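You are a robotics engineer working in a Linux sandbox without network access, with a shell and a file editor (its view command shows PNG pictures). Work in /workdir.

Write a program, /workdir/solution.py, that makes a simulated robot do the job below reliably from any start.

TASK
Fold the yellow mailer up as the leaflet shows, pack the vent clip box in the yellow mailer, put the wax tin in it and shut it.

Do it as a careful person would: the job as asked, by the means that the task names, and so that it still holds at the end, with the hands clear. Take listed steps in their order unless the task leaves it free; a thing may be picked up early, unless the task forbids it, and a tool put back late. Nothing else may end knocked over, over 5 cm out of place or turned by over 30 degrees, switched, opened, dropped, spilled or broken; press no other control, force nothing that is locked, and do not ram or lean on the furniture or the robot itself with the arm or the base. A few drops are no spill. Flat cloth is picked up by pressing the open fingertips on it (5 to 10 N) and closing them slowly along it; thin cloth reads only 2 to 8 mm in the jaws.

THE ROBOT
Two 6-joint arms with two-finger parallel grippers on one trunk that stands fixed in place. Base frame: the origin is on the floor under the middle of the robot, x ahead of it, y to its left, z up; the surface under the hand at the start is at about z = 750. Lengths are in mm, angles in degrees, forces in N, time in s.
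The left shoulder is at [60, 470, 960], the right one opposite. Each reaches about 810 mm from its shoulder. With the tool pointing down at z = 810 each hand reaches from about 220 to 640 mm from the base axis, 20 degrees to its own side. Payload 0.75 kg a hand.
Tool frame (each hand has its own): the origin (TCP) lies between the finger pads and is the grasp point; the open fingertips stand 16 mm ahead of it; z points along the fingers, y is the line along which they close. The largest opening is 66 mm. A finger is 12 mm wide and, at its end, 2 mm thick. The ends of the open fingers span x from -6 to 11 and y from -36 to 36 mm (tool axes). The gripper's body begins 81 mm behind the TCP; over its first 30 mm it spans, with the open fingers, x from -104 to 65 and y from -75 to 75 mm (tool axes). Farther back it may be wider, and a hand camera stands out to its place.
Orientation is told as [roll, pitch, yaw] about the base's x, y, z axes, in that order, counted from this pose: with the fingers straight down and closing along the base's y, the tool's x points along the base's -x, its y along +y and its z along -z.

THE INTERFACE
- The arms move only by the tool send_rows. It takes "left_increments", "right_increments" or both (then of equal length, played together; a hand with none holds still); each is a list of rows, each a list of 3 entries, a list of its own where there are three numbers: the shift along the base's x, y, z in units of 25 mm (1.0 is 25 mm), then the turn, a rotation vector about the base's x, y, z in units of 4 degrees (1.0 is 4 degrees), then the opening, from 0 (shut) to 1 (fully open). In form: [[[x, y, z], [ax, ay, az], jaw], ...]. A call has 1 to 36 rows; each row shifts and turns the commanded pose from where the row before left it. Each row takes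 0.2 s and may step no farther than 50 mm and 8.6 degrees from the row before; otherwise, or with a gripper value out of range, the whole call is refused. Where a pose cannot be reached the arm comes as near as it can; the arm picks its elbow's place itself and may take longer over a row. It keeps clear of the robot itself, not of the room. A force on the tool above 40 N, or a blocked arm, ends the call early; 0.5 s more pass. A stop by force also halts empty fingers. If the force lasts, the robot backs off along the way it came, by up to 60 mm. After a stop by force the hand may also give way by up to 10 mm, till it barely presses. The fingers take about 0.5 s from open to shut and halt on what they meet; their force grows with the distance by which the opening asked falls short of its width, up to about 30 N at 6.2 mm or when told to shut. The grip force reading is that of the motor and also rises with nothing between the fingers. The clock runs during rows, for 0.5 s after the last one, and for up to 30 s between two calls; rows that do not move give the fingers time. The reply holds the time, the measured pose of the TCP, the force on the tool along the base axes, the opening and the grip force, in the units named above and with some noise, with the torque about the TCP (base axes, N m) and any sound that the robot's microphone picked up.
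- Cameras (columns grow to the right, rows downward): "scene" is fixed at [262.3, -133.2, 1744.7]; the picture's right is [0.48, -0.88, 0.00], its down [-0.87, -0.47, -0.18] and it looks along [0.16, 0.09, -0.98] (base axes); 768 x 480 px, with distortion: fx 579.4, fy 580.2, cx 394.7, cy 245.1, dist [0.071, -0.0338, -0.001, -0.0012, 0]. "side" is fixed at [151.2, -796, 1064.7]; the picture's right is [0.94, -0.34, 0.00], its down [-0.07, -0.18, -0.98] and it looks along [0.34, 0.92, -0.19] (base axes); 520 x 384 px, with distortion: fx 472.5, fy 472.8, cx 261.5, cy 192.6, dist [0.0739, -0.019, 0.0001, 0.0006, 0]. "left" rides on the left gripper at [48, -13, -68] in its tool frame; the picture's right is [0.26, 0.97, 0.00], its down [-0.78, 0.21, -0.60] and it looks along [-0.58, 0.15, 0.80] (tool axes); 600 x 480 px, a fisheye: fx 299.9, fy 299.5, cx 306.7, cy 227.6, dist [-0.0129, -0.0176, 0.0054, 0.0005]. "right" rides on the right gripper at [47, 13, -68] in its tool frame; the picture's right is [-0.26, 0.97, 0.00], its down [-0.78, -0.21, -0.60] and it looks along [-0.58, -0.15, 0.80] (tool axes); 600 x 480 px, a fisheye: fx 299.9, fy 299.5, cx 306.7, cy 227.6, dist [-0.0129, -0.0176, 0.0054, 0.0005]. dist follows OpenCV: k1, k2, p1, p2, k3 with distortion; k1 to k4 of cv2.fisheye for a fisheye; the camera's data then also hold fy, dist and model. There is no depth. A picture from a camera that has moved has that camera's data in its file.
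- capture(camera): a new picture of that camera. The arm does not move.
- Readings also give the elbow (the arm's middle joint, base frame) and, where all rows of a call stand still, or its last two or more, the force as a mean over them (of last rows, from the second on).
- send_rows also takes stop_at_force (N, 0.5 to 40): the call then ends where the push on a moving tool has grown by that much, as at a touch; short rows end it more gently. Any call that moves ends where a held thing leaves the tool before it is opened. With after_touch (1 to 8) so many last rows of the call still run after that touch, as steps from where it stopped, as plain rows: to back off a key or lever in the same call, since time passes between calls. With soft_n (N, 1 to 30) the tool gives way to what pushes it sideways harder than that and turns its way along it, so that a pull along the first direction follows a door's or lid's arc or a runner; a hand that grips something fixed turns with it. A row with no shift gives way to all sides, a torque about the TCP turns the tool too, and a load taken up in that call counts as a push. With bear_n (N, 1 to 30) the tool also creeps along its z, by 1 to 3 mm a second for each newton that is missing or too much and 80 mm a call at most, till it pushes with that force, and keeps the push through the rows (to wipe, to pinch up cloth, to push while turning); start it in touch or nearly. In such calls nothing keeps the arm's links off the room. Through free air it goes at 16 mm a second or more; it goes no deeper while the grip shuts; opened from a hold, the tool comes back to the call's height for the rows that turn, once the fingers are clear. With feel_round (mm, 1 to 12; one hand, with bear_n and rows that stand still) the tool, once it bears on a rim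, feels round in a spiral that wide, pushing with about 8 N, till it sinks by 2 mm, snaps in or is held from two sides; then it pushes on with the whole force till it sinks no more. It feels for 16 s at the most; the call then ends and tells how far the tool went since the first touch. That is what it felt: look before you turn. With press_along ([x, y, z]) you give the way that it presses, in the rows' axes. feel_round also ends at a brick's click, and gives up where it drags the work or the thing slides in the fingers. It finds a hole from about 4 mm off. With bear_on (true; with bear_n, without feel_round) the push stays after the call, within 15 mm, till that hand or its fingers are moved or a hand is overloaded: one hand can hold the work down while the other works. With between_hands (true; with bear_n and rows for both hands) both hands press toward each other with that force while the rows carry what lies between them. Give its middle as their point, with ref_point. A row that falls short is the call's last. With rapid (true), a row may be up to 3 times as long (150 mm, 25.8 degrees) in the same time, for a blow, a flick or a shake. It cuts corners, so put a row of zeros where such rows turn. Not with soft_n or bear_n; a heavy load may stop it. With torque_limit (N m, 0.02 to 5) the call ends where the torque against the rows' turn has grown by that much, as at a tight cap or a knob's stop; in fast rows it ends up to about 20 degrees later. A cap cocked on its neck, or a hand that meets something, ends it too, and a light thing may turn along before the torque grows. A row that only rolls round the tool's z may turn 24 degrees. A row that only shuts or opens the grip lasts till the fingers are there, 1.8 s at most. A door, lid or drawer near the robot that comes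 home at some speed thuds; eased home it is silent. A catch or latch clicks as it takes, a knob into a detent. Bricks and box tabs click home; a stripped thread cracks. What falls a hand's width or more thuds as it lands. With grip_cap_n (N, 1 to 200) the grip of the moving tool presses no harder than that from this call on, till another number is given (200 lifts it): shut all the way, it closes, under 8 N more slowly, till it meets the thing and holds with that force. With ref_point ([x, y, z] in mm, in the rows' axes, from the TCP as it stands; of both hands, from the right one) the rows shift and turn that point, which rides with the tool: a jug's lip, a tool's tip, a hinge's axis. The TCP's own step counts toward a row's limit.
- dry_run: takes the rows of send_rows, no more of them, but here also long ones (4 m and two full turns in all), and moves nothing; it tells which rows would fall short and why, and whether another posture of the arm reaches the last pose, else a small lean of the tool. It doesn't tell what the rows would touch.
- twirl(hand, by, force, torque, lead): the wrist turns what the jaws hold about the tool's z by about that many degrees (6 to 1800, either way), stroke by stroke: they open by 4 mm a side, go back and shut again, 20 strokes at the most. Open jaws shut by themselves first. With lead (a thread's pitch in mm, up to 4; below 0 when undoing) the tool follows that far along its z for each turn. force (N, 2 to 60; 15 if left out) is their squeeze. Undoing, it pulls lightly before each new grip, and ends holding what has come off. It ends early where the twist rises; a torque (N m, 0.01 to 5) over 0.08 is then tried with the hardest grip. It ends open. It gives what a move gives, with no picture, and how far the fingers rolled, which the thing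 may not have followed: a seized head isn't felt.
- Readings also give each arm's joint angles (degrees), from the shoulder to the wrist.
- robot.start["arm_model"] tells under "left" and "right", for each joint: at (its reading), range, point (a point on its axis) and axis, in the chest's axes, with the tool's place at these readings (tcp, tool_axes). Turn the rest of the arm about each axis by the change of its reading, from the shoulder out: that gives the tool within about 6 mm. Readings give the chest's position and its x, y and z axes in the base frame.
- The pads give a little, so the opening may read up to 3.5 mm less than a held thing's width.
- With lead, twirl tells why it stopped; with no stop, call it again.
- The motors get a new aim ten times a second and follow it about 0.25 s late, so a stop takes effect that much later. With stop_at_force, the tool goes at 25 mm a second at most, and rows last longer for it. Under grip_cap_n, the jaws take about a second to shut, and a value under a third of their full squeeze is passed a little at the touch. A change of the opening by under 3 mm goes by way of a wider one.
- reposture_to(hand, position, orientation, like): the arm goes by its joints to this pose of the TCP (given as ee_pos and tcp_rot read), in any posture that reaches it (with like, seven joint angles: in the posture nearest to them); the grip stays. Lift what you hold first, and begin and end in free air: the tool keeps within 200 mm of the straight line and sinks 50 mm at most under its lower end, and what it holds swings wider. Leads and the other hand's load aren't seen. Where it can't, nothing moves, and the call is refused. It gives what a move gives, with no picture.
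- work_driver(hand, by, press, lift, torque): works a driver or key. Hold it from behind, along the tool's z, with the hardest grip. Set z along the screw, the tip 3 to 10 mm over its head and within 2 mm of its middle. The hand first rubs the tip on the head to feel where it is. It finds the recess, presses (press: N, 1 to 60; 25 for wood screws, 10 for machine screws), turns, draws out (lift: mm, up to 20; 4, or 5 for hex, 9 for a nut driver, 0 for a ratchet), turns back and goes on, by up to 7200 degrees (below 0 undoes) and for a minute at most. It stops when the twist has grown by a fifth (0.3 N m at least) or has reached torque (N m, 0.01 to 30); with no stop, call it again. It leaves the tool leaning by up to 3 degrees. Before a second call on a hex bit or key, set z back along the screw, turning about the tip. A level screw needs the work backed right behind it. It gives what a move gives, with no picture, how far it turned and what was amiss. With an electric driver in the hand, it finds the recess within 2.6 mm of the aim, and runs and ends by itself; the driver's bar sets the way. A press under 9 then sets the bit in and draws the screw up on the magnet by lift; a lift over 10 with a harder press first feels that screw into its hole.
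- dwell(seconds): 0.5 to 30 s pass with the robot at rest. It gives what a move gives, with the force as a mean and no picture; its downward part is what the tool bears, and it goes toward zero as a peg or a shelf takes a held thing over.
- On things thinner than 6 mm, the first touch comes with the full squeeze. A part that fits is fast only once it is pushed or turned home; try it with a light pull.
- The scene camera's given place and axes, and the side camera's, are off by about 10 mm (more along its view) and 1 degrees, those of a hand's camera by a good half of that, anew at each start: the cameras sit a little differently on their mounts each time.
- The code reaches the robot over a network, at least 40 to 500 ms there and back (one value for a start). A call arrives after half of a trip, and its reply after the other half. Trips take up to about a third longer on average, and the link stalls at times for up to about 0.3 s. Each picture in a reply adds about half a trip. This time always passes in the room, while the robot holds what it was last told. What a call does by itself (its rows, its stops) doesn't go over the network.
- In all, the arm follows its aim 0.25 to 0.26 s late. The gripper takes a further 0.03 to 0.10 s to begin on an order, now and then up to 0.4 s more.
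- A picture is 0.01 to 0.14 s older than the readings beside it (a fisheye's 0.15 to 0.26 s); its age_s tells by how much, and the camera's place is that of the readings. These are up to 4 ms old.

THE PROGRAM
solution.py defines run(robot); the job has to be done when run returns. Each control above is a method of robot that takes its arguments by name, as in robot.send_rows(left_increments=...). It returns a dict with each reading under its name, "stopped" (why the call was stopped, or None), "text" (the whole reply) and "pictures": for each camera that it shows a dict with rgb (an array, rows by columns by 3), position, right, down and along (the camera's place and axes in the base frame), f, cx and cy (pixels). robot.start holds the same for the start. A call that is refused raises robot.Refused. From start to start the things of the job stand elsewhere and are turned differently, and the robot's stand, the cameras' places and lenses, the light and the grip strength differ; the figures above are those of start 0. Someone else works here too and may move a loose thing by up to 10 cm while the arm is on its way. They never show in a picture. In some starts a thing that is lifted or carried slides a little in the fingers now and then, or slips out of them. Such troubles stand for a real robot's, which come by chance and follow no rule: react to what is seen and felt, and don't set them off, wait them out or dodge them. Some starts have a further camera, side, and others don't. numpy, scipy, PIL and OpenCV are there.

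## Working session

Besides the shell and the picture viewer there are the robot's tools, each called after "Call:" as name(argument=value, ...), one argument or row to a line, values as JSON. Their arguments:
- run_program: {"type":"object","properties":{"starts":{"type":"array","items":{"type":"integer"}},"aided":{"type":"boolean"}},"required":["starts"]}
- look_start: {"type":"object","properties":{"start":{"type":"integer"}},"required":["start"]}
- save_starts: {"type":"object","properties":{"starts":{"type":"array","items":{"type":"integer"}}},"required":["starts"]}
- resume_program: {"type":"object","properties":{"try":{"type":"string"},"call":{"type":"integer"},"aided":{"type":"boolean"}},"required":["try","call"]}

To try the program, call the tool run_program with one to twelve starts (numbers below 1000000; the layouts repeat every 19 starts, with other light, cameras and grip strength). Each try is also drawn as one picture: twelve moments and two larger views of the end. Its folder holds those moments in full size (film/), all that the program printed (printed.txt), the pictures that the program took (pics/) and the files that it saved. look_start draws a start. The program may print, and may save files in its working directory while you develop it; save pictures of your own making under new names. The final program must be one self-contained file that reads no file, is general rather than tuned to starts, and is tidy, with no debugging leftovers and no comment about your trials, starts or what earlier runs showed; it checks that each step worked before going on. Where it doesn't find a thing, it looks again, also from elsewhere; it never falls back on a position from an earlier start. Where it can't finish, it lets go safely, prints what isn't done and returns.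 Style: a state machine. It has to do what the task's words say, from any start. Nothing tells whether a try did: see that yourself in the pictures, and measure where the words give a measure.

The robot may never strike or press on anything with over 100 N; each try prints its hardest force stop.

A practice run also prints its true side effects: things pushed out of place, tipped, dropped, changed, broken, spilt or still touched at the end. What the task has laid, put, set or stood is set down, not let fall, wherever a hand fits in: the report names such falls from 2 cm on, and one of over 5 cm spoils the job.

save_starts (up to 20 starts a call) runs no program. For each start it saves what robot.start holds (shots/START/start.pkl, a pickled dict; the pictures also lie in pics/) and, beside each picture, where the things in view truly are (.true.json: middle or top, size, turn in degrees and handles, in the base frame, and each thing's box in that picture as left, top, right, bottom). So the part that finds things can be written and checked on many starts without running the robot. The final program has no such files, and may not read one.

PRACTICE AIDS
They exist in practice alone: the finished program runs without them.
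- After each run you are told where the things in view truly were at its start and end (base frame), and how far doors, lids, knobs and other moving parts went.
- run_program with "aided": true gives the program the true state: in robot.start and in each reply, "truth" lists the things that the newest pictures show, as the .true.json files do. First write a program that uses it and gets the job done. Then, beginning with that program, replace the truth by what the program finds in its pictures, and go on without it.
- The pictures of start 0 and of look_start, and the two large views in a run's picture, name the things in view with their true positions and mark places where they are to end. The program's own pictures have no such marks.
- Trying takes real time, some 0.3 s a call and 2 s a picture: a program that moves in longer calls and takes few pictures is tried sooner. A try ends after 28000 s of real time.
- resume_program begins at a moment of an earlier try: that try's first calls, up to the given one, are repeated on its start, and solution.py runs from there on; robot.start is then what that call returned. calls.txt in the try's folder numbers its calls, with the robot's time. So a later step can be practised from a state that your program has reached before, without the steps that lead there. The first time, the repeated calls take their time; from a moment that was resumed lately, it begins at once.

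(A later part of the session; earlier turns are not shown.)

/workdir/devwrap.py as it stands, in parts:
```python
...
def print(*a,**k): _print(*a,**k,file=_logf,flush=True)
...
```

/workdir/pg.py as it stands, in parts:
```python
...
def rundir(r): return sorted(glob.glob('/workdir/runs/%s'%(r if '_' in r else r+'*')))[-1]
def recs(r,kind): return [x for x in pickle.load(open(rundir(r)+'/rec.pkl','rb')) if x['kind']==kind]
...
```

```bash
cd /workdir && for s in 4 13; do echo "#### $s"; awk '/^== .* shut_lid/{c++} c>=1' runs/057_start$s/log.txt | head -12 | cut -c1-200; done; python3 - <<'E'
from pg import *
np.set_printoptions(precision=1,suppress=True,linewidth=200)
for r in ('057_start5','057_start6','057_start13'):
    M=pickle.load(open(rundir(r)+'/moves.pkl','rb')); T={int(l.split()[0]):l.split() for l in open(rundir(r)+'/calls.txt') if l[0].isdigit() or l.split()[0].isdigit()}
    P=[x for x in recs(r,'path') if x['label']=='shut_lid']; c=P[0]['call']
    for m in M:
        if c<=m[0]<=c+9:
            rows=m[1]['right_increments']; print(r,m[0],len(rows),T[m[0]-1][1:],T[m[0]][1:],'w',m[2]['right_width'],m[2]['right_grasp_force'],np.array([x[2]*66 for x in rows])[-14:])
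E
```

```text
#### 4
== 28 shut_lid call 442 t1113
   ! 447 stopped in row 23 (right hand): the held thing left the tool; the commanded pose is now the measured one
   12 118    [25 -19 136] F[4 3 3] w23.6 @448 M[-4 -1 -1] F 80 LID 8 TUCK 118 RW 95
   58 118    [-26 -18 92] F[-1 -3 6] w21.6 @450 M[-8 -2 -2] F 80 LID 54 TUCK 129 RW 95
   72 112    [-31 -18 75] F[1 2 5] w25.6 @452 M[-7 -2 -2] F 80 LID 70 TUCK 129 RW 95
   home      [-46 -22 55] F[-1 -2 20] w48.2 @454 M[-8 -6 -2] F 80 RW 95
   squared   [-41 -19 54] F[-3 -6 9] w28.6 @456 M[-4 -4 -2] F 89 B 91 LID 92 RW 95
   look463 0.95/207 [-34 -28 -3] LID 93 TUCK 84 RW 105(95)
== 29 shut_lid call 463 t1169
== 30 retire call 463 t1169
The mailer is folded, packed and shut.
end t1179
#### 13
== 26 shut_lid call 462 t1062
   12 118    [26 -18 137] F[-6 -5 8] w24.4 @465 F 82 LID 10 TUCK 115 RW 95
   58 118    [-25 -15 98] F[0 2 7] w24.4 @467 F 82 LID 54 TUCK 113 RW 95
   72 112    [-32 -16 77] F[1 2 5] w24.5 @469 M[5 0 1] F 82 LID 72 TUCK 98 RW 95
   home      [-48 -20 55] F[-1 -2 18] w48.2 @471 M[-0 -4 -0] F 82 RW 95
   squared   [-38 -20 54] F[-3 -8 12] w27.1 @473 M[-1 -3 -0] F 89 B 91 LID 92 RW 95
   look480 0.89/178 [-20 -60 1] LID 89 TUCK 88 RW 108(95)
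== 27 shut_lid call 480 t1108
== 28 retire call 480 t1108
The mailer is folded, packed and shut.
end t1117
057_start5 440 24 ['919.5', 's', 'capture'] ['925.8', 's', 'send_rows'] w 39.4 0.0 [40. 40. 40. 40. 40. 40. 40. 40. 40. 40. 40. 40. 40. 40.]
057_start5 441 2 ['925.8', 's', 'send_rows'] ['926.8', 's', 'send_rows'] w 39.4 0.1 [40. 40.]
057_start5 442 21 ['926.8', 's', 'send_rows'] ['931.6', 's', 'send_rows'] w 24.3 5.0 [38.9 38.7 38.4 38.2 38.  37.  36.  34.5 33.  30.5 28.  25.5 23.  23. ]
057_start5 444 22 ['931.6', 's', 'capture'] ['933.4', 's', 'send_rows'] w 24.3 1.2 [23. 23. 23. 23. 23. 23. 23. 23. 23. 23. 23. 23. 23. 23.]
057_start5 445 16 ['933.4', 's', 'send_rows'] ['937.7', 's', 'send_rows'] w 23.8 4.1 [23. 23. 23. 23. 23. 23. 23. 23. 23. 23. 23. 23. 23. 23.]
057_start5 447 7 ['937.8', 's', 'capture'] ['940.4', 's', 'send_rows'] w 26.2 4.3 [23.3 23.5 23.8 24.  24.3 24.6 24.6]
057_start5 449 16 ['940.5', 's', 'capture'] ['945.2', 's', 'send_rows'] w 49.8 0.1 [29.5 31.1 32.7 34.4 36.  39.3 42.7 46.  47.  48.  48.  48.  48.  48. ]
057_start6 365 25 ['791.8', 's', 'capture'] ['798.3', 's', 'send_rows'] w 39.9 0.1 [40. 40. 40. 40. 40. 40. 40. 40. 40. 40. 40. 40. 40. 40.]
057_start6 366 2 ['798.3', 's', 'send_rows'] ['799.3', 's', 'send_rows'] w 39.9 0.2 [40. 40.]
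057_start6 367 21 ['799.3', 's', 'send_rows'] ['804.7', 's', 'send_rows'] w 23.3 0.9 [38.9 38.7 38.4 38.2 38.  37.  36.  34.5 33.  30.5 28.  25.5 23.  23. ]
057_start6 369 22 ['805.0', 's', 'capture'] ['810.3', 's', 'send_rows'] w 23.8 3.1 [23. 23. 23. 23. 23. 23. 23. 23. 23. 23. 23. 23. 23. 23.]
057_start6 371 7 ['810.4', 's', 'capture'] ['813.4', 's', 'send_rows'] w 23.7 4.1 [23.3 23.5 23.8 24.  24.3 24.6 24.6]
057_start6 373 16 ['813.5', 's', 'capture'] ['818.0', 's', 'send_rows'] w 50.0 6.5 [29.5 31.1 32.7 34.4 36.  39.3 42.7 46.  47.  48.  48.  48.  48.  48. ]
057_start13 463 23 ['1063.3', 's', 'capture'] ['1069.4', 's', 'send_rows'] w 39.7 0.0 [40. 40. 40. 40. 40. 40. 40. 40. 40. 40. 40. 40. 40. 40.]
057_start13 464 22 ['1069.4', 's', 'send_rows'] ['1074.6', 's', 'send_rows'] w 24.4 5.0 [38.8 38.6 38.4 38.2 38.  37.  36.  34.5 33.  30.5 28.  25.5 23.  23. ]
057_start13 466 22 ['1074.8', 's', 'capture'] ['1080.2', 's', 'send_rows'] w 24.4 5.2 [23. 23. 23. 23. 23. 23. 23. 23. 23. 23. 23. 23. 23. 23.]
057_start13 468 7 ['1080.4', 's', 'capture'] ['1082.8', 's', 'send_rows'] w 24.5 2.1 [23.3 23.5 23.8 24.  24.3 24.6 24.6]
057_start13 470 16 ['1083.0', 's', 'capture'] ['1087.3', 's', 'send_rows'] w 48.2 0.4 [29.5 31.1 32.7 34.4 36.  39.3 42.7 46.  47.  48.  48.  48.  48.  48. ]
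057_start13 472 13 ['1087.6', 's', 'capture'] ['1091.2', 's', 'send_rows'] w 27.1 3.7 [48.  48.  48.  48.  48.  44.3 40.7 37.  33.3 29.7 26.  26.  26. ]
```

```bash
cd /workdir && python3 sm.py 057 4,5,13,3,6 | cut -c1-3300
```

```text
## 057_start13
1.survey@0 off [ 0.6 -1.9] edge 255 blank [400 25 -1] ; 2mar@25 aside wax tin [ 478.9 -228.     0. ] [ 556. -192.] ; 3mar@43 ; 4plb@45 |[50 0 -2] |[2 -0 -1] ; 5lif@61 lean 13 |[2 -1 -1] F 37 ; 6lib@74 |[-4 5 -2] F 37 B 39 ; 7stf@89 |[-3 5 -2] F 85 B 39 ; 8stb@98 |[-4 5 -3] F 84 B 81 ; 9rie@108 |[-2 5 -3] F 76 B 81 RFE 90 ; 10rie@117 |[-2 5 -3] F 76 B 72 RBE 89(84) ; 11lee@126 <front ear> M[4 4 -0] LFE 158 RBE 84 |[2 9 -3] F 75 B 72 LFE 96 ; 12lee@140 |[1 10 -3] F 75 B 72 LBE 90 ; 13les@149 |[2 9 -3] F 75 B 73 |[5 -7 -2] F 75 B 73 |[5 -8 -2] F 82 B 90 RFE 106(101) RBE 102 |[5 -7 -2] F 85 B 85 RFE 104(99) <rolled> F 85 B 84 LFE 88 LBE 83 LO 0 LT 1 RFE 98 <rolled> F 84 B 84 LFE 87 LBE 79 LO 0 LT 1 RFE 98 <rolled> M[-4 -0 2] F 85 B 84 LFE 89 LBE 73 LO 0 LT 1 RFE 100 no click |[0 -8 -1] F 81 B 73 LO 3 LT -12(1) LI 13(1) RFE 89 RBE 84 ; 14les@207 |[4 -24 -1] F 82 B 72 |[5 -25 -1] F 81 B 87 RFE 108(102) RBE 101 <rolled> M[1 -8 -0] F 83 B 89 LFE 83 LO 0 LT 18 LI 4 RBE 111 <rolled> M[-3 -7 2] F 83 B 89 LFE 86 LO 1 LT 18 LI 4 RBE 110 <rolled> M[-4 -6 2] F 83 B 89 LFE 88 LO 1 LT 18 LI 4 RBE 109 no click |[2 -32 1] F 75 B 80 LO 3 LT 4(18) LI 15(4) RFE 90 RBE 87 ; 15les@254 |[4 -32 -0] F 75 B 78 LO 8(4) LT 8(20) |[3 -33 -0] F 87 B 86 LO 8(3) LT 10(20) RFE 106 RBE 103 ! 275 stopped in row 36 (left hand): the force on the tool passed its limit at 40 N (the readings are from after the stop); the commanded pose is now the measured one While folding the left side: a move ended early (stopped in row 36 (left hand): the force on the tool passed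 its limit at 40 N (the readings are from after the stop); the commanded pose is now the measured one). ; 16les@275 |[9 -47 1] F 79 B 75 LFE 95 LBE 90 LO 38(47) LT 18(27) LI 37(6) RFE 90 RBE 85 |[9 -48 1] F 84 B 89 LI 31(6) RFE 104 RBE 100 |[9 -47 1] F 86 B 86 LI 28(6) click <rolled> M[-1 -3 0] F 86 B 85 LFE 90 LO 90 LT 85 LI 95 |[6 -52 1] F 82 B 81 RFE 91 RBE 85 ; 17les@311 ; 18ris@311 click <rolled> F? 82 B? 81 RBE 90 RO 90 RT 81 RI 99 |[6 -54 1] ; 19ris@336 ; 20pab@336 |[7 -54 1] |[6 -54 1] packed [ 2.5 29.1 -1.1] ; 21pat@377 |[7 -55 1] 393 tin right [345 -58 0] 0.62 true[347 -59 843 -67] |[4 -58 3] packed [  4.7 -21.6  -2.6] ; 22riw@407 |[1 -50 3] LID 0(5) |[-4 -47 1] e[2 1 -0] RW 94 |[-5 -48 1] ; 23lew@429 |[-8 -53 1] B 88(83) RW 102(95) |[-12 -56 3] LW 98 RW 107(95) ; 24fot@448 |[-23 -57 1] TUCK 53 RW 108(95) ; 25fot@462 ; 26shl@462 <squared> M[-1 -3 -0] F 89 B 91 LID 92 RW 95 |[-20 -60 1] LID 89 TUCK 88 RW 108(95) ; 27shl@480 ; 28.retire@480 The mailer is folded, packed and shut. end t1117
## 057_start3
1.survey@0 off [ 5.2 -1.3] edge 258 blank [349 2 20] ; 2mar@25 aside wax tin [ 463. -255.    0.] [ 558. -214.] ; 3mar@45 ; 4plb@47 |[2 0 19] |[3 -6 3] ; 5plb@66 |[3 -6 3] |[-0 -2 1] ; 6lif@83 lean 11 |[3 -4 2] F 34 ; 7lib@98 |[-2 1 0] F 34 B 39 ; 8stf@115 |[-0 1 1] F 85 B 38 ; 9stb@124 |[-2 1 0] F 85 B 81 ; 10rie@134 |[-2 1 0] F 78 B 81 RFE 88 ; 11rie@143 |[-1 1 0] F 78 B 72 RBE 89 ; 12lee@152 |[-1 1 1] F 77 B 72 LFE 88 ; 13lee@166 |[-1 1 0] F 77 B 71 LBE 88 ; 14les@175 |[-1 2 0] F 77 B 71 |[4 -14 2] F 78 B 71 |[3 -12 1] F 82 B 88 RFE 103 RBE 104 click <rolled> M[-1 -7 0] F 81 B 90 LO 90 LT 83 LI 97 RFE 108 RBE 113 |[3 -19 3] F 81 B 88 LI 102(97) RFE 88 RBE 89(84) ; 15les@215 ; 16ris@215 click <rolled> F? 80 B? 88 RO 90 RT 80 RI 100 |[4 -20 3] ; 17ris@241 ; 18pab@241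 |[3 -20 3] |[3 -20 3] packed [ 2.8 33.1  0.8] ; 19pat@277 |[4 -20 3] 296 tin right None 0.50 true[346 -48 841 85] |[3 -23 4] packed [  1.  -26.8  -3.8] ; 20riw@313 |[5 -23 4] |[2 -20 3] RW 95 |[3 -20 3] ; 21lew@334 |[6 -20 3] e[2 -2 0] |[2 -22 4] LW 104(96) ; 22fot@353 |[4 -24 4] TUCK 52 LW 103(96) ; 23fot@365 ; 24shl@365 While shutting the lid: a move was refused (row 1 steps farther than a row can; nothing moved). ; 25shl@372 |[-4 -25 3] LID 0 TUCK 102(66) LW 109(96) RW 98 <squared> M[-10 0 -2] F 79 B 90 LID 92 LW 96 |[-17 -27 -2] LID 86 TUCK 88 LW 109(96) ; 26shl@397 ; 27.retire@397 The mailer is folded, packed and shut. end t874
## 057_start4
1.survey@0 off [ 2.8 -0.9] edge 257 blank [378 115 15] ; 2mar@25 aside vent clip box [421.9 336.  -90. ] [564. 292.] ; 3mar@51 aside wax tin [ 342.4 -186.     0. ] [ 556. -186.] ; 4mar@74 76 tin scene None 0.74 true[558 -185 758 13] ; 5plb@78 |[29 84 16] TILT[-0 0 -2] |[11 10 3] ; 6plb@97 |[11 11 3] |[5 1 1] TILT[0 -0 -2] ; 7plb@116 |[4 1 1] TILT[0 -0 -2] |[1 -1 0] ; 8lif@133 lean 13 |[3 -3 0] F 35 ; 9lib@147 |[-1 1 0] F 36 B 39 ; 10stf@163 |[0 1 0] F 85 B 39 ; 11stb@172 |[-1 1 -0] F 84 B 82 ; 12rie@182 |[-1 1 0] F 77 B 81 RFE 89 ; 13rie@191 |[-1 1 0] F 77 B 72 RBE 88 ; 14lee@200 |[0 2 0] F 76 B 72 LFE 90 ; 15lee@214 |[1 2 -0] F 76 B 72 LBE 88 ; 16les@223 |[1 3 -0] F 76 B 72 |[4 -12 -0] F 78 B 72 |[4 -12 -0] F 85 B 87 RFE 107(100) RBE 103 no click |[1 -20 -0] F 78 B 79 LO 51 LT 45(55) LI 68(60) RFE 88 RBE 88 ; 17les@262 |[1 -19 -0] e[-1 2 -0] F 88 B 87 LT 46(55) RFE 105 RBE 103 click <rolled> F? 87 B 87 LO 90 LT 83 LI 97 RFE 98 RBE 97 |[-0 -20 0] F 80 B 80 RFE 89 RBE 88 ; 18les@285 ; 19ris@285 no click |[-0 -22 0] RFE 91(86) RO 51 RT 39(48) RI 70(60) ; 20ris@307 click <rolled> F 80 B? 80 RO 90 RT 81 RI 99 |[-1 -23 0] RT 85(80)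 RI 103 ; 21ris@328 ; 22pab@328 |[-1 -23 0] |[-2 -21 -1] packed [ 2.2 32.4  0.8] ; 23pat@359 |[-1 -21 -1] 376 tin right [337 -15 0] 0.56 true[338 -16 839 3] |[-2 -21 -1] packed [  3.5 -27.8   0.6] ; 24riw@390 |[-5 -16 -0] e[2 0 -0] B 87(82) LID 0(5) |[-10 -14 -2] e[2 0 -0] B 87(83) LID 0(4) RW 94 |[-13 -14 -2] ; 25lew@413 |[-15 -19 -2] e[2 0 -0] B 87(83) LID 0(4) RW 101(95) |[-19 -21 -0] e[3 -0 -0] B 87(83) LW 96 RW 102(95) ; 26fot@429 |[-33 -23 -1] TUCK 51 RW 105(95) ; 27fot@442 ; 28shl@442 <squared> M[-4 -4 -2] F 89 B 91 LID 92 RW 95 |[-34 -28 -3] LID 93 TUCK 84 RW 105(95) ; 29shl@463 ; 30.retire@463 The mailer is folded, packed and shut. end t1179
## 057_start5
1.survey@0 off [2.  4.1] edge 255 blank [381 16 -25] ; 2mar@25 aside vent clip box [556.3 195.  -42. ] [554. 236.] ; 3mar@51 52 box scene [546 236 -8] 0.70 true[554 237 758 -10] aside wax tin [ 385.3 -225.     0. ] [ 554. -194.] ; 4mar@71 72 box scene [547 234 -6] 0.70 true[554 237 758 -10] ; 5plb@73 |[34 -0 -25] |[20 8 -10] ; 6plb@91 |[20 8 -10] |[4 1 -2] ; 7plb@108 |[4 2 -2] |[1 0 -1] ; 8lif@126 lean 13 |[3 -1 -1] F 35 ; 9lib@140 |[-4 7 -2] F 36 B 38 ; 10stf@156 |[-1 6 -2] F 84 B 38 ; 11stb@165 |[-3 5 -2] F 83 B 81 ; 12rie@175 <front ear> M[3 -0 1] F 76 RFE 150 |[-1 6 -1] F 76 B 80 RFE 92 ; 13rie@184 |[-1 6 -1] F 76 B 72 RBE 87 ; 14lee@193 |[-0 6 -2] F 76 B 72 LFE 98(88) ; 15lee@207 |[-0 6 -2] F 76 B 70 LFE 95(88) LBE 89 ; 16les@216 |[0 7 -2] F 76 B 70 LFE 92(88) |[2 -4 -1] F 77 B 70 |[2 -5 -1] F 88 B 88 RFE 105 RBE 101(97) no click |[2 0 -0] F 83 B 80 LFE 92(87) LO 51 LT 40(56) LI 67(50) RFE 90 RBE 84 ; 17les@253 |[2 0 -0] F 88 B 87 LT 39(56) RFE 105 RBE 102 click <rolled> F 85 B 86 LO 90 LT 83 LI 98 RBE 83 |[-1 -1 1] F 85 B 86 LI 108(97) RFE 93(89) RBE 87 ; 18les@277 ; 19ris@277 no click |[-1 -2 1] RFE 93(87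) RO 51 RT 49 RI 66 ; 20ris@300 click <rolled> M[-2 -1 -0] F? 84 B? 86 RO 90 RT 82 RI 98 |[-3 -3 -0] ; 21ris@323 ; 22pab@323 |[-3 -3 -0] |[-4 -1 -1] packed [ 1.8 32.3  0.7] ; 23pat@356 |[-4 -2 -1] 374 tin right None 0.53 true[332 -8 843 -30] |[-4 -1 -1] packed [  1.8 -26.9   0.7] ; 24riw@389 |[-6 1 -1] |[-10 3 -3] RW 89(95) |[-11 4 -2] RW 88(95) ; 25lew@412 |[-10 3 -2] |[-14 2 -0] LW 94 ; 26fot@428 |[-16 -1 -1] TUCK 48 ; 27fot@439 ; 28shl@439 <squared> M[-14 2 -3] F 79 B 90 LID 92 TUCK 98 |[-32 1 -5] LID 59 TUCK 85 LW 89(95) ; 29shl@459 <squared> M[-6 0 -1] F 91 B 91 LID 86 TUCK 52 LW 95 |[-32 -1 -5] LID 58 TUCK 65 LW 88(95) ; 30shl@478 <squared> F 91 B 91 LID 86 TUCK 50 LW 95 |[-30 0 -3] LID 57 TUCK 67 LW 89(94) ; 31shl@498 <squared> M[-3 1 -2] F 91 B 91 LID 86 TUCK 52 LW 94 |[-27 0 -4] LID 57 TUCK 70 LW 89(94) ; 32shl@517 <squared> M[-5 -2 -2] F 91 B 91 LID 85 TUCK 56 LW 94 |[-24 -5 -6] LID 57 TUCK 67 LW 88(94) Not done: shutting the lid, taking the hands away. end t1168
## 057_start6
1.survey@0 off [-1.4 -2.9] edge 254 blank [349 -67 -5] ; 2mar@25 aside vent clip box [486.7 112.5  88. ] [554. 194.] ; 3mar@51 ; 4plb@53 |[-1 -60 -5] |[7 -1 0] ; 5plb@71 |[7 -1 0] |[1 0 -0] ; 6lif@89 lean 13 |[3 -1 -0] F 36 ; 7lib@103 |[-5 6 -1] F 36 B 38 ; 8stf@118 |[-3 5 -1] F 84 B 38 ; 9stb@127 |[-4 6 -1] F 84 B 81 ; 10rie@137 <front ear> M[20 -0 7] F 97 RFE 13 |[16 7 5] e[1 2 0] F 85 B 81 RFE 13 ; 11rie@146 |[16 7 5] F 78 B 81 RFE 89 ; 12rie@155 |[16 7 5] F 78 B 72 RBE 89 ; 13lee@164 <front ear> M[2 0 -0] LFE 151 |[18 8 5] F 76 B 72 LFE 93 ; 14lee@178 |[19 9 4] F 76 B 71 LBE 88 ; 15les@187 |[19 9 4] F 76 B 71 |[22 -3 5] F 78 B 71 |[22 -4 5] F 82 B 85 RFE 100 RBE 102(97) click <rolled> M[-1 -7 0] F 82 B 86 LO 90 LT 84 LI 96 |[21 -9 7] F 82 B 86 LT 79(83) RFE 88 RBE 87 ; 16les@227 ; 17ris@227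 click <rolled> F? 82 B? 87 RO 90 RT 81 RI 100 |[22 -7 7] ; 18ris@252 ; 19pab@252 |[22 -7 7] |[20 -4 6] packed [ 1.2 31.   1.7] ; 20pat@284 |[19 -6 7] 300 tin right None 0.52 true[363 -43 844 23] |[18 -7 7] packed [  3.8 -27.7  -7.5] ; 21riw@313 |[16 -4 8] |[13 -2 7] RW 96 |[13 -2 6] ; 22lew@334 |[11 -4 6] RW 102(94) |[7 -8 7] LW 94 RW 104(94) ; 23fot@352 |[9 -7 7] TUCK 50 RW 101(94) ; 24fot@364 ; 25shl@364 <squared> M[-12 -4 -4] F 80 B 90 LID 92 TUCK 96 RW 94 |[-4 -13 1] LID 58 TUCK 88 ; 26shl@383 <squared> M[9 -1 3] F 91 B 91 LID 86 TUCK 48 |[9 -12 4] LID 55 TUCK 53 ; 27shl@402 <squared> M[1 -0 -3] F 91 B 91 LID 86 TUCK 54 |[17 -11 2] e[2 1 -0] LID 55 TUCK 113 ; 28shl@421 <squared> M[13 1 4] F 91 B 91 LID 87 TUCK 38 |[35 -8 6] e[2 1 -0] LID 56 TUCK 83 ; 29shl@442 <squared> M[11 0 2] F 91 B 91 LID 86 TUCK 41 |[50 -4 9] e[2 1 -0] LID 55 TUCK 50 Not done: shutting the lid, taking the hands away. end t1040
```

```bash
cd /workdir; ls; wc -l prog/*.py; cat prog/80_job.py
```

```text
avg.npy
b2.py
build.py
cal1.pkl
d1.py
d10.py
d11.py
d12.py
d2.py
d3.py
d4.py
d5.py
d6.py
d7.py
d8.py
d9.py
dev.py
devwrap.py
e1.py
e2.py
e3.py
ed.py
exp1.py
exp10.py
exp11.py
exp12.py
exp13.py
exp14.py
exp15.py
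exp16.py
exp17.py
exp18.py
exp19.py
exp2.py
exp20.py
exp21.py
exp22.py
exp23.py
exp24.py
exp25.py
exp26.py
exp27.py
exp28.py
exp3.py
exp4.py
exp5.py
exp6.py
exp7.py
exp8.py
exp9.py
fake.py
forces.py
geom.py
k1.py
k10.py
k11.py
k12.py
k13.py
k2.py
k3.py
k4.py
k5.py
k6.py
k7.py
k8.py
k9.py
l1.py
l2.py
l3.py
l4.py
last.sh
lg.sh
low.pkl
pg.py
pics
post.py
prog
runs
shots
show.py
sm.py
solution.py
src
start0
t1.py
t10.py
t11.py
t12.py
t2.py
t3.py
t4.py
t5.py
t6.py
t7.py
t8.py
t9.py
x1.py
  117 prog/10_geo.py
   80 prog/20_kin.py
   78 prog/30_model.py
  205 prog/40_calib.py
  197 prog/45_track.py
   98 prog/47_things.py
  203 prog/50_motion.py
  180 prog/60_poses.py
  133 prog/70_bench.py
  367 prog/72_folds.py
  138 prog/74_carry.py
  253 prog/80_job.py
 2049 total


# ---------------------------------------------------------------- the job as a state machine

# The room on the table that the hands need round the mailer while they fold it.
HAND_ROOM = np.array(mirrored([(-130, 260), (-45, 360), (25, 360), (90, 265), (130, 200), (175, 150), (255, 100)]), float)
STEPS = {'survey': 'finding the mailer', 'make_room': 'making room', 'place_blank': 'placing the blank',
         'lift_front': 'creasing the front wall', 'lift_back': 'creasing the back wall',
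         'stand_front': 'standing the front wall up', 'stand_back': 'standing the back wall up',
         'right_ears': 'folding the right ears', 'left_ears': 'folding the left ears',
         'left_side': 'folding the left side', 'right_side': 'folding the right side',
         'pack_box': 'packing the vent clip box', 'pack_tin': 'packing the wax tin',
         'right_wing': 'folding the right wing', 'left_wing': 'folding the left wing',
         'fold_tuck': 'folding the tuck', 'shut_lid': 'shutting the lid', 'retire': 'taking the hands away'}


class Job(Packer):
    """Each state does a step, checks it and returns the next state, or itself for another try."""
    TRIES = 5

    def __init__(self, robot):
        super().__init__(robot)
        self.state, self.tries, self.upset = 'survey', Counter(), False

    def run(self):
        while self.state != 'done':
            self.tries[self.state] += 1
            if self.tries[self.state] > self.TRIES:
                return self.give_up()
            self.enter()
            try:
                if self.upset:
                    self.recover()
                self.state = getattr(self, self.state)()
            except Trouble as trouble:
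                print('While %s: %s.' % (STEPS[self.state], trouble))
                self.upset = True
        print('The mailer is folded, packed and shut.')

    def enter(self): pass

    def get_clear(self):
        """From wherever a step broke off: set down what is carried, let go and take the hands clear."""
        for arm in self.arms:
            arm.reset()
        if self.frame is None:
            return self.park()
        if self.carried:
            self.put_back()
        for arm in sorted(self.arms, key=lambda arm: self.holding.get(arm.hand) not in (None, 'loose side')):
            if arm.hand not in self.holding:
                self.back_off(arm)
            self.let_go(arm)

    def recover(self):
        self.get_clear()
        if self.frame is not None:
            self.slack.update({name: 25 for name in self.slack if name not in self.locked})
            self.look()
        self.upset = False

    def give_up(self):
        try:
            self.get_clear()
        except Trouble as trouble:
            print('While letting go: %s.' % trouble)
        names = list(STEPS)
        print('Not done: %s.' % ', '.join(STEPS[name] for name in names[names.index(self.state):]))

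    def survey(self):
        self.calibrate()
        return 'make_room'

    def make_room(self):
        """Set the two things aside where the blank or the hands would run into them."""
        table = self.table
        swept = [apply(between(self.frame, self.home, t), np.c_[BLANK, 0 * BLANK[:, 0]]) for t in np.linspace(0, 1, 12)]
        needed = table.covered(swept + [apply(self.home, np.c_[HAND_ROOM, 0 * HAND_ROOM[:, 0]])])
        places = {thing: self.find(thing) for thing in (BOX, TIN)}
        for thing, place in places.items():
            own = table.covered([apply(flat_pose(*place), np.c_[1.4 * thing.outline, 0 * thing.outline[:, 0]])])
            radius = np.linalg.norm(thing.outline, axis=1).max()
            if table.distance(needed)[tuple(table.cells(place))] < radius:
                room = np.minimum(table.distance(needed) - 10, table.distance(~table.bare & (own == 0)) - 12)
                spots = np.argwhere(room > radius - 6) * table.CELL + (WORKSPACE[0], WORKSPACE[2])
                if not len(spots):
                    raise Trouble('there is no room for the %s' % thing.name)
                best = apply(self.home, (205, 215 * np.sign(place[1]), 0))[:2]
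                spot = spots[np.linalg.norm(spots - best, axis=1).argmin()]
                self.note('aside', thing.name, place, spot)
                self.move_aside(thing, place, spot)
                return 'make_room'
        return 'place_blank'

    def misplaced(self):
        return (np.abs(flat_place(inverse(self.home) @ self.frame)) > (2.8, 12, 1.8)).any()

    def place_blank(self):
        self.drag_blank()
        self.look()
        return 'place_blank' if self.misplaced() else 'lift_front'

    def lift_front(self):
        self.hook_front(3 + 2 * self.tries['lift_front'])
        self.rest(self.right)
        self.look()
        if self.angles['front'] > 20:
            return 'lift_back'
        self.let_go(self.left)
        self.look()
        return 'place_blank' if self.misplaced() else 'lift_front'

    def lift_back(self):
        self.crease_back()
        self.look()
        if self.angles['back'] > 25:
            return 'stand_front'
        self.let_go(self.left)
        return 'lift_back'

    def stand_front(self):
        self.hold_flap(self.left, 29)
        self.bend_front(144 + 2 * self.tries['stand_front'])
        self.rest(self.right)
        self.look()
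        return 'stand_back' if self.angles['front'] > 72 else 'stand_front'

    def stand_back(self):
        self.hold_flap(self.left, 29)
        self.bend_back(144 + 2 * self.tries['stand_back'])
        self.rest(self.right)
        self.look()
        return 'right_ears' if self.angles['back'] > 70 else 'stand_back'

    def ears_in(self, arm):
        def standing_out():
            return [wall for wall in ('front', 'back') if self.angles['%s %s ear' % (arm.hand, wall)] < 76]

        self.hold_flap(self.other(arm), 23)
        if arm.hand in self.holding:
            self.let_go(arm)
        if standing_out():
            self.fold_ear(arm, standing_out()[0])
        self.rest(arm)
        self.look()
        return not standing_out()

    def right_ears(self):
        return 'left_ears' if self.ears_in(self.right) else 'right_ears'

    def left_ears(self):
        return 'left_side' if self.ears_in(self.left) else 'left_ears'

    def side_up(self, arm):
        """Whether this side stands doubled; it then holds its ears and both walls fast."""
        outer, top, inner = (self.angles[arm.hand + part] for part in (' outer', ' top', ' inner'))
        if abs(outer - 90) > 6 or top + inner < 160:
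            return False
        for part, angle in ((' outer', 90), (' top', 82), (' inner', 98), (' front ear', 90), (' back ear', 90)):
            self.angles[arm.hand + part] = angle
            self.slack.pop(arm.hand + part, None)
        self.slack.update(front=3, back=3)
        self.locked = ('front', 'back')
        return True

    def left_side(self):
        if self.side_up(self.left):
            return 'right_side'
        if self.holding:
            self.let_go(self.right)
            self.look()
        if self.angles['left inner'] < 30:
            self.get_under_first(self.left)
            self.look()
        self.clamp_ears(self.right)
        self.roll_side(self.left)
        self.let_go(*self.arms)
        self.expect({'right front ear': 85, 'right back ear': 85}, 8)
        self.expect({'front': 84, 'back': 82}, 8)
        self.look()
        return 'left_side'

    def right_side(self):
        if self.side_up(self.right):
            return 'pack_box'
        self.hold_side(self.left)
        if self.angles['right inner'] < 30:
            self.get_under_second(self.right)
        self.bear_on_side(self.left)
        self.roll_side(self.right)
        self.let_go(*self.arms)
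        self.look()
        return 'right_side'

    def pack(self, thing):
        place = self.put_in(thing, self.find(thing))
        self.look()
        if place is None:
            return False
        corners = apply(inverse(self.frame) @ flat_pose(*place), np.c_[thing.outline, 0 * thing.outline[:, 0]])
        self.note('packed', self.in_mailer(place))
        return corners[:, 0].min() > -39 and np.abs(corners[:, 1]).max() < 74

    def pack_box(self):
        return 'pack_tin' if self.pack(BOX) else 'pack_box'

    def pack_tin(self):
        return 'right_wing' if self.pack(TIN) else 'pack_tin'

    def wing_in(self, arm):
        name = arm.hand + ' wing'
        if self.angles[name] < 80:
            self.hold_lid(self.other(arm))
            self.look()
            self.fold_wing(arm)
            self.rest(arm)
            self.look()
        return self.angles[name] >= 80

    def right_wing(self):
        if not self.wing_in(self.right):
            return 'right_wing'
        self.let_go(self.left)
        self.look()
        return 'left_wing'

    def left_wing(self):
        return 'fold_tuck' if self.wing_in(self.left) else 'left_wing'

    def fold_tuck(self):
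        if self.angles['tuck'] > 35:
            return 'shut_lid'
        self.hold_lid(self.right)
        self.crease_tuck(self.right)
        self.rest(self.right)
        self.look()
        return 'fold_tuck'

    def shut_lid(self):
        if self.angles['lid'] + self.angles['back'] > 174 and self.angles['tuck'] > 75:
            return 'retire'
        self.close_lid(self.right)
        self.let_go(self.right)
        self.look()
        return 'shut_lid'

    def retire(self):
        self.park()
        return 'done'


def run(robot):
    Job(robot).run()
```

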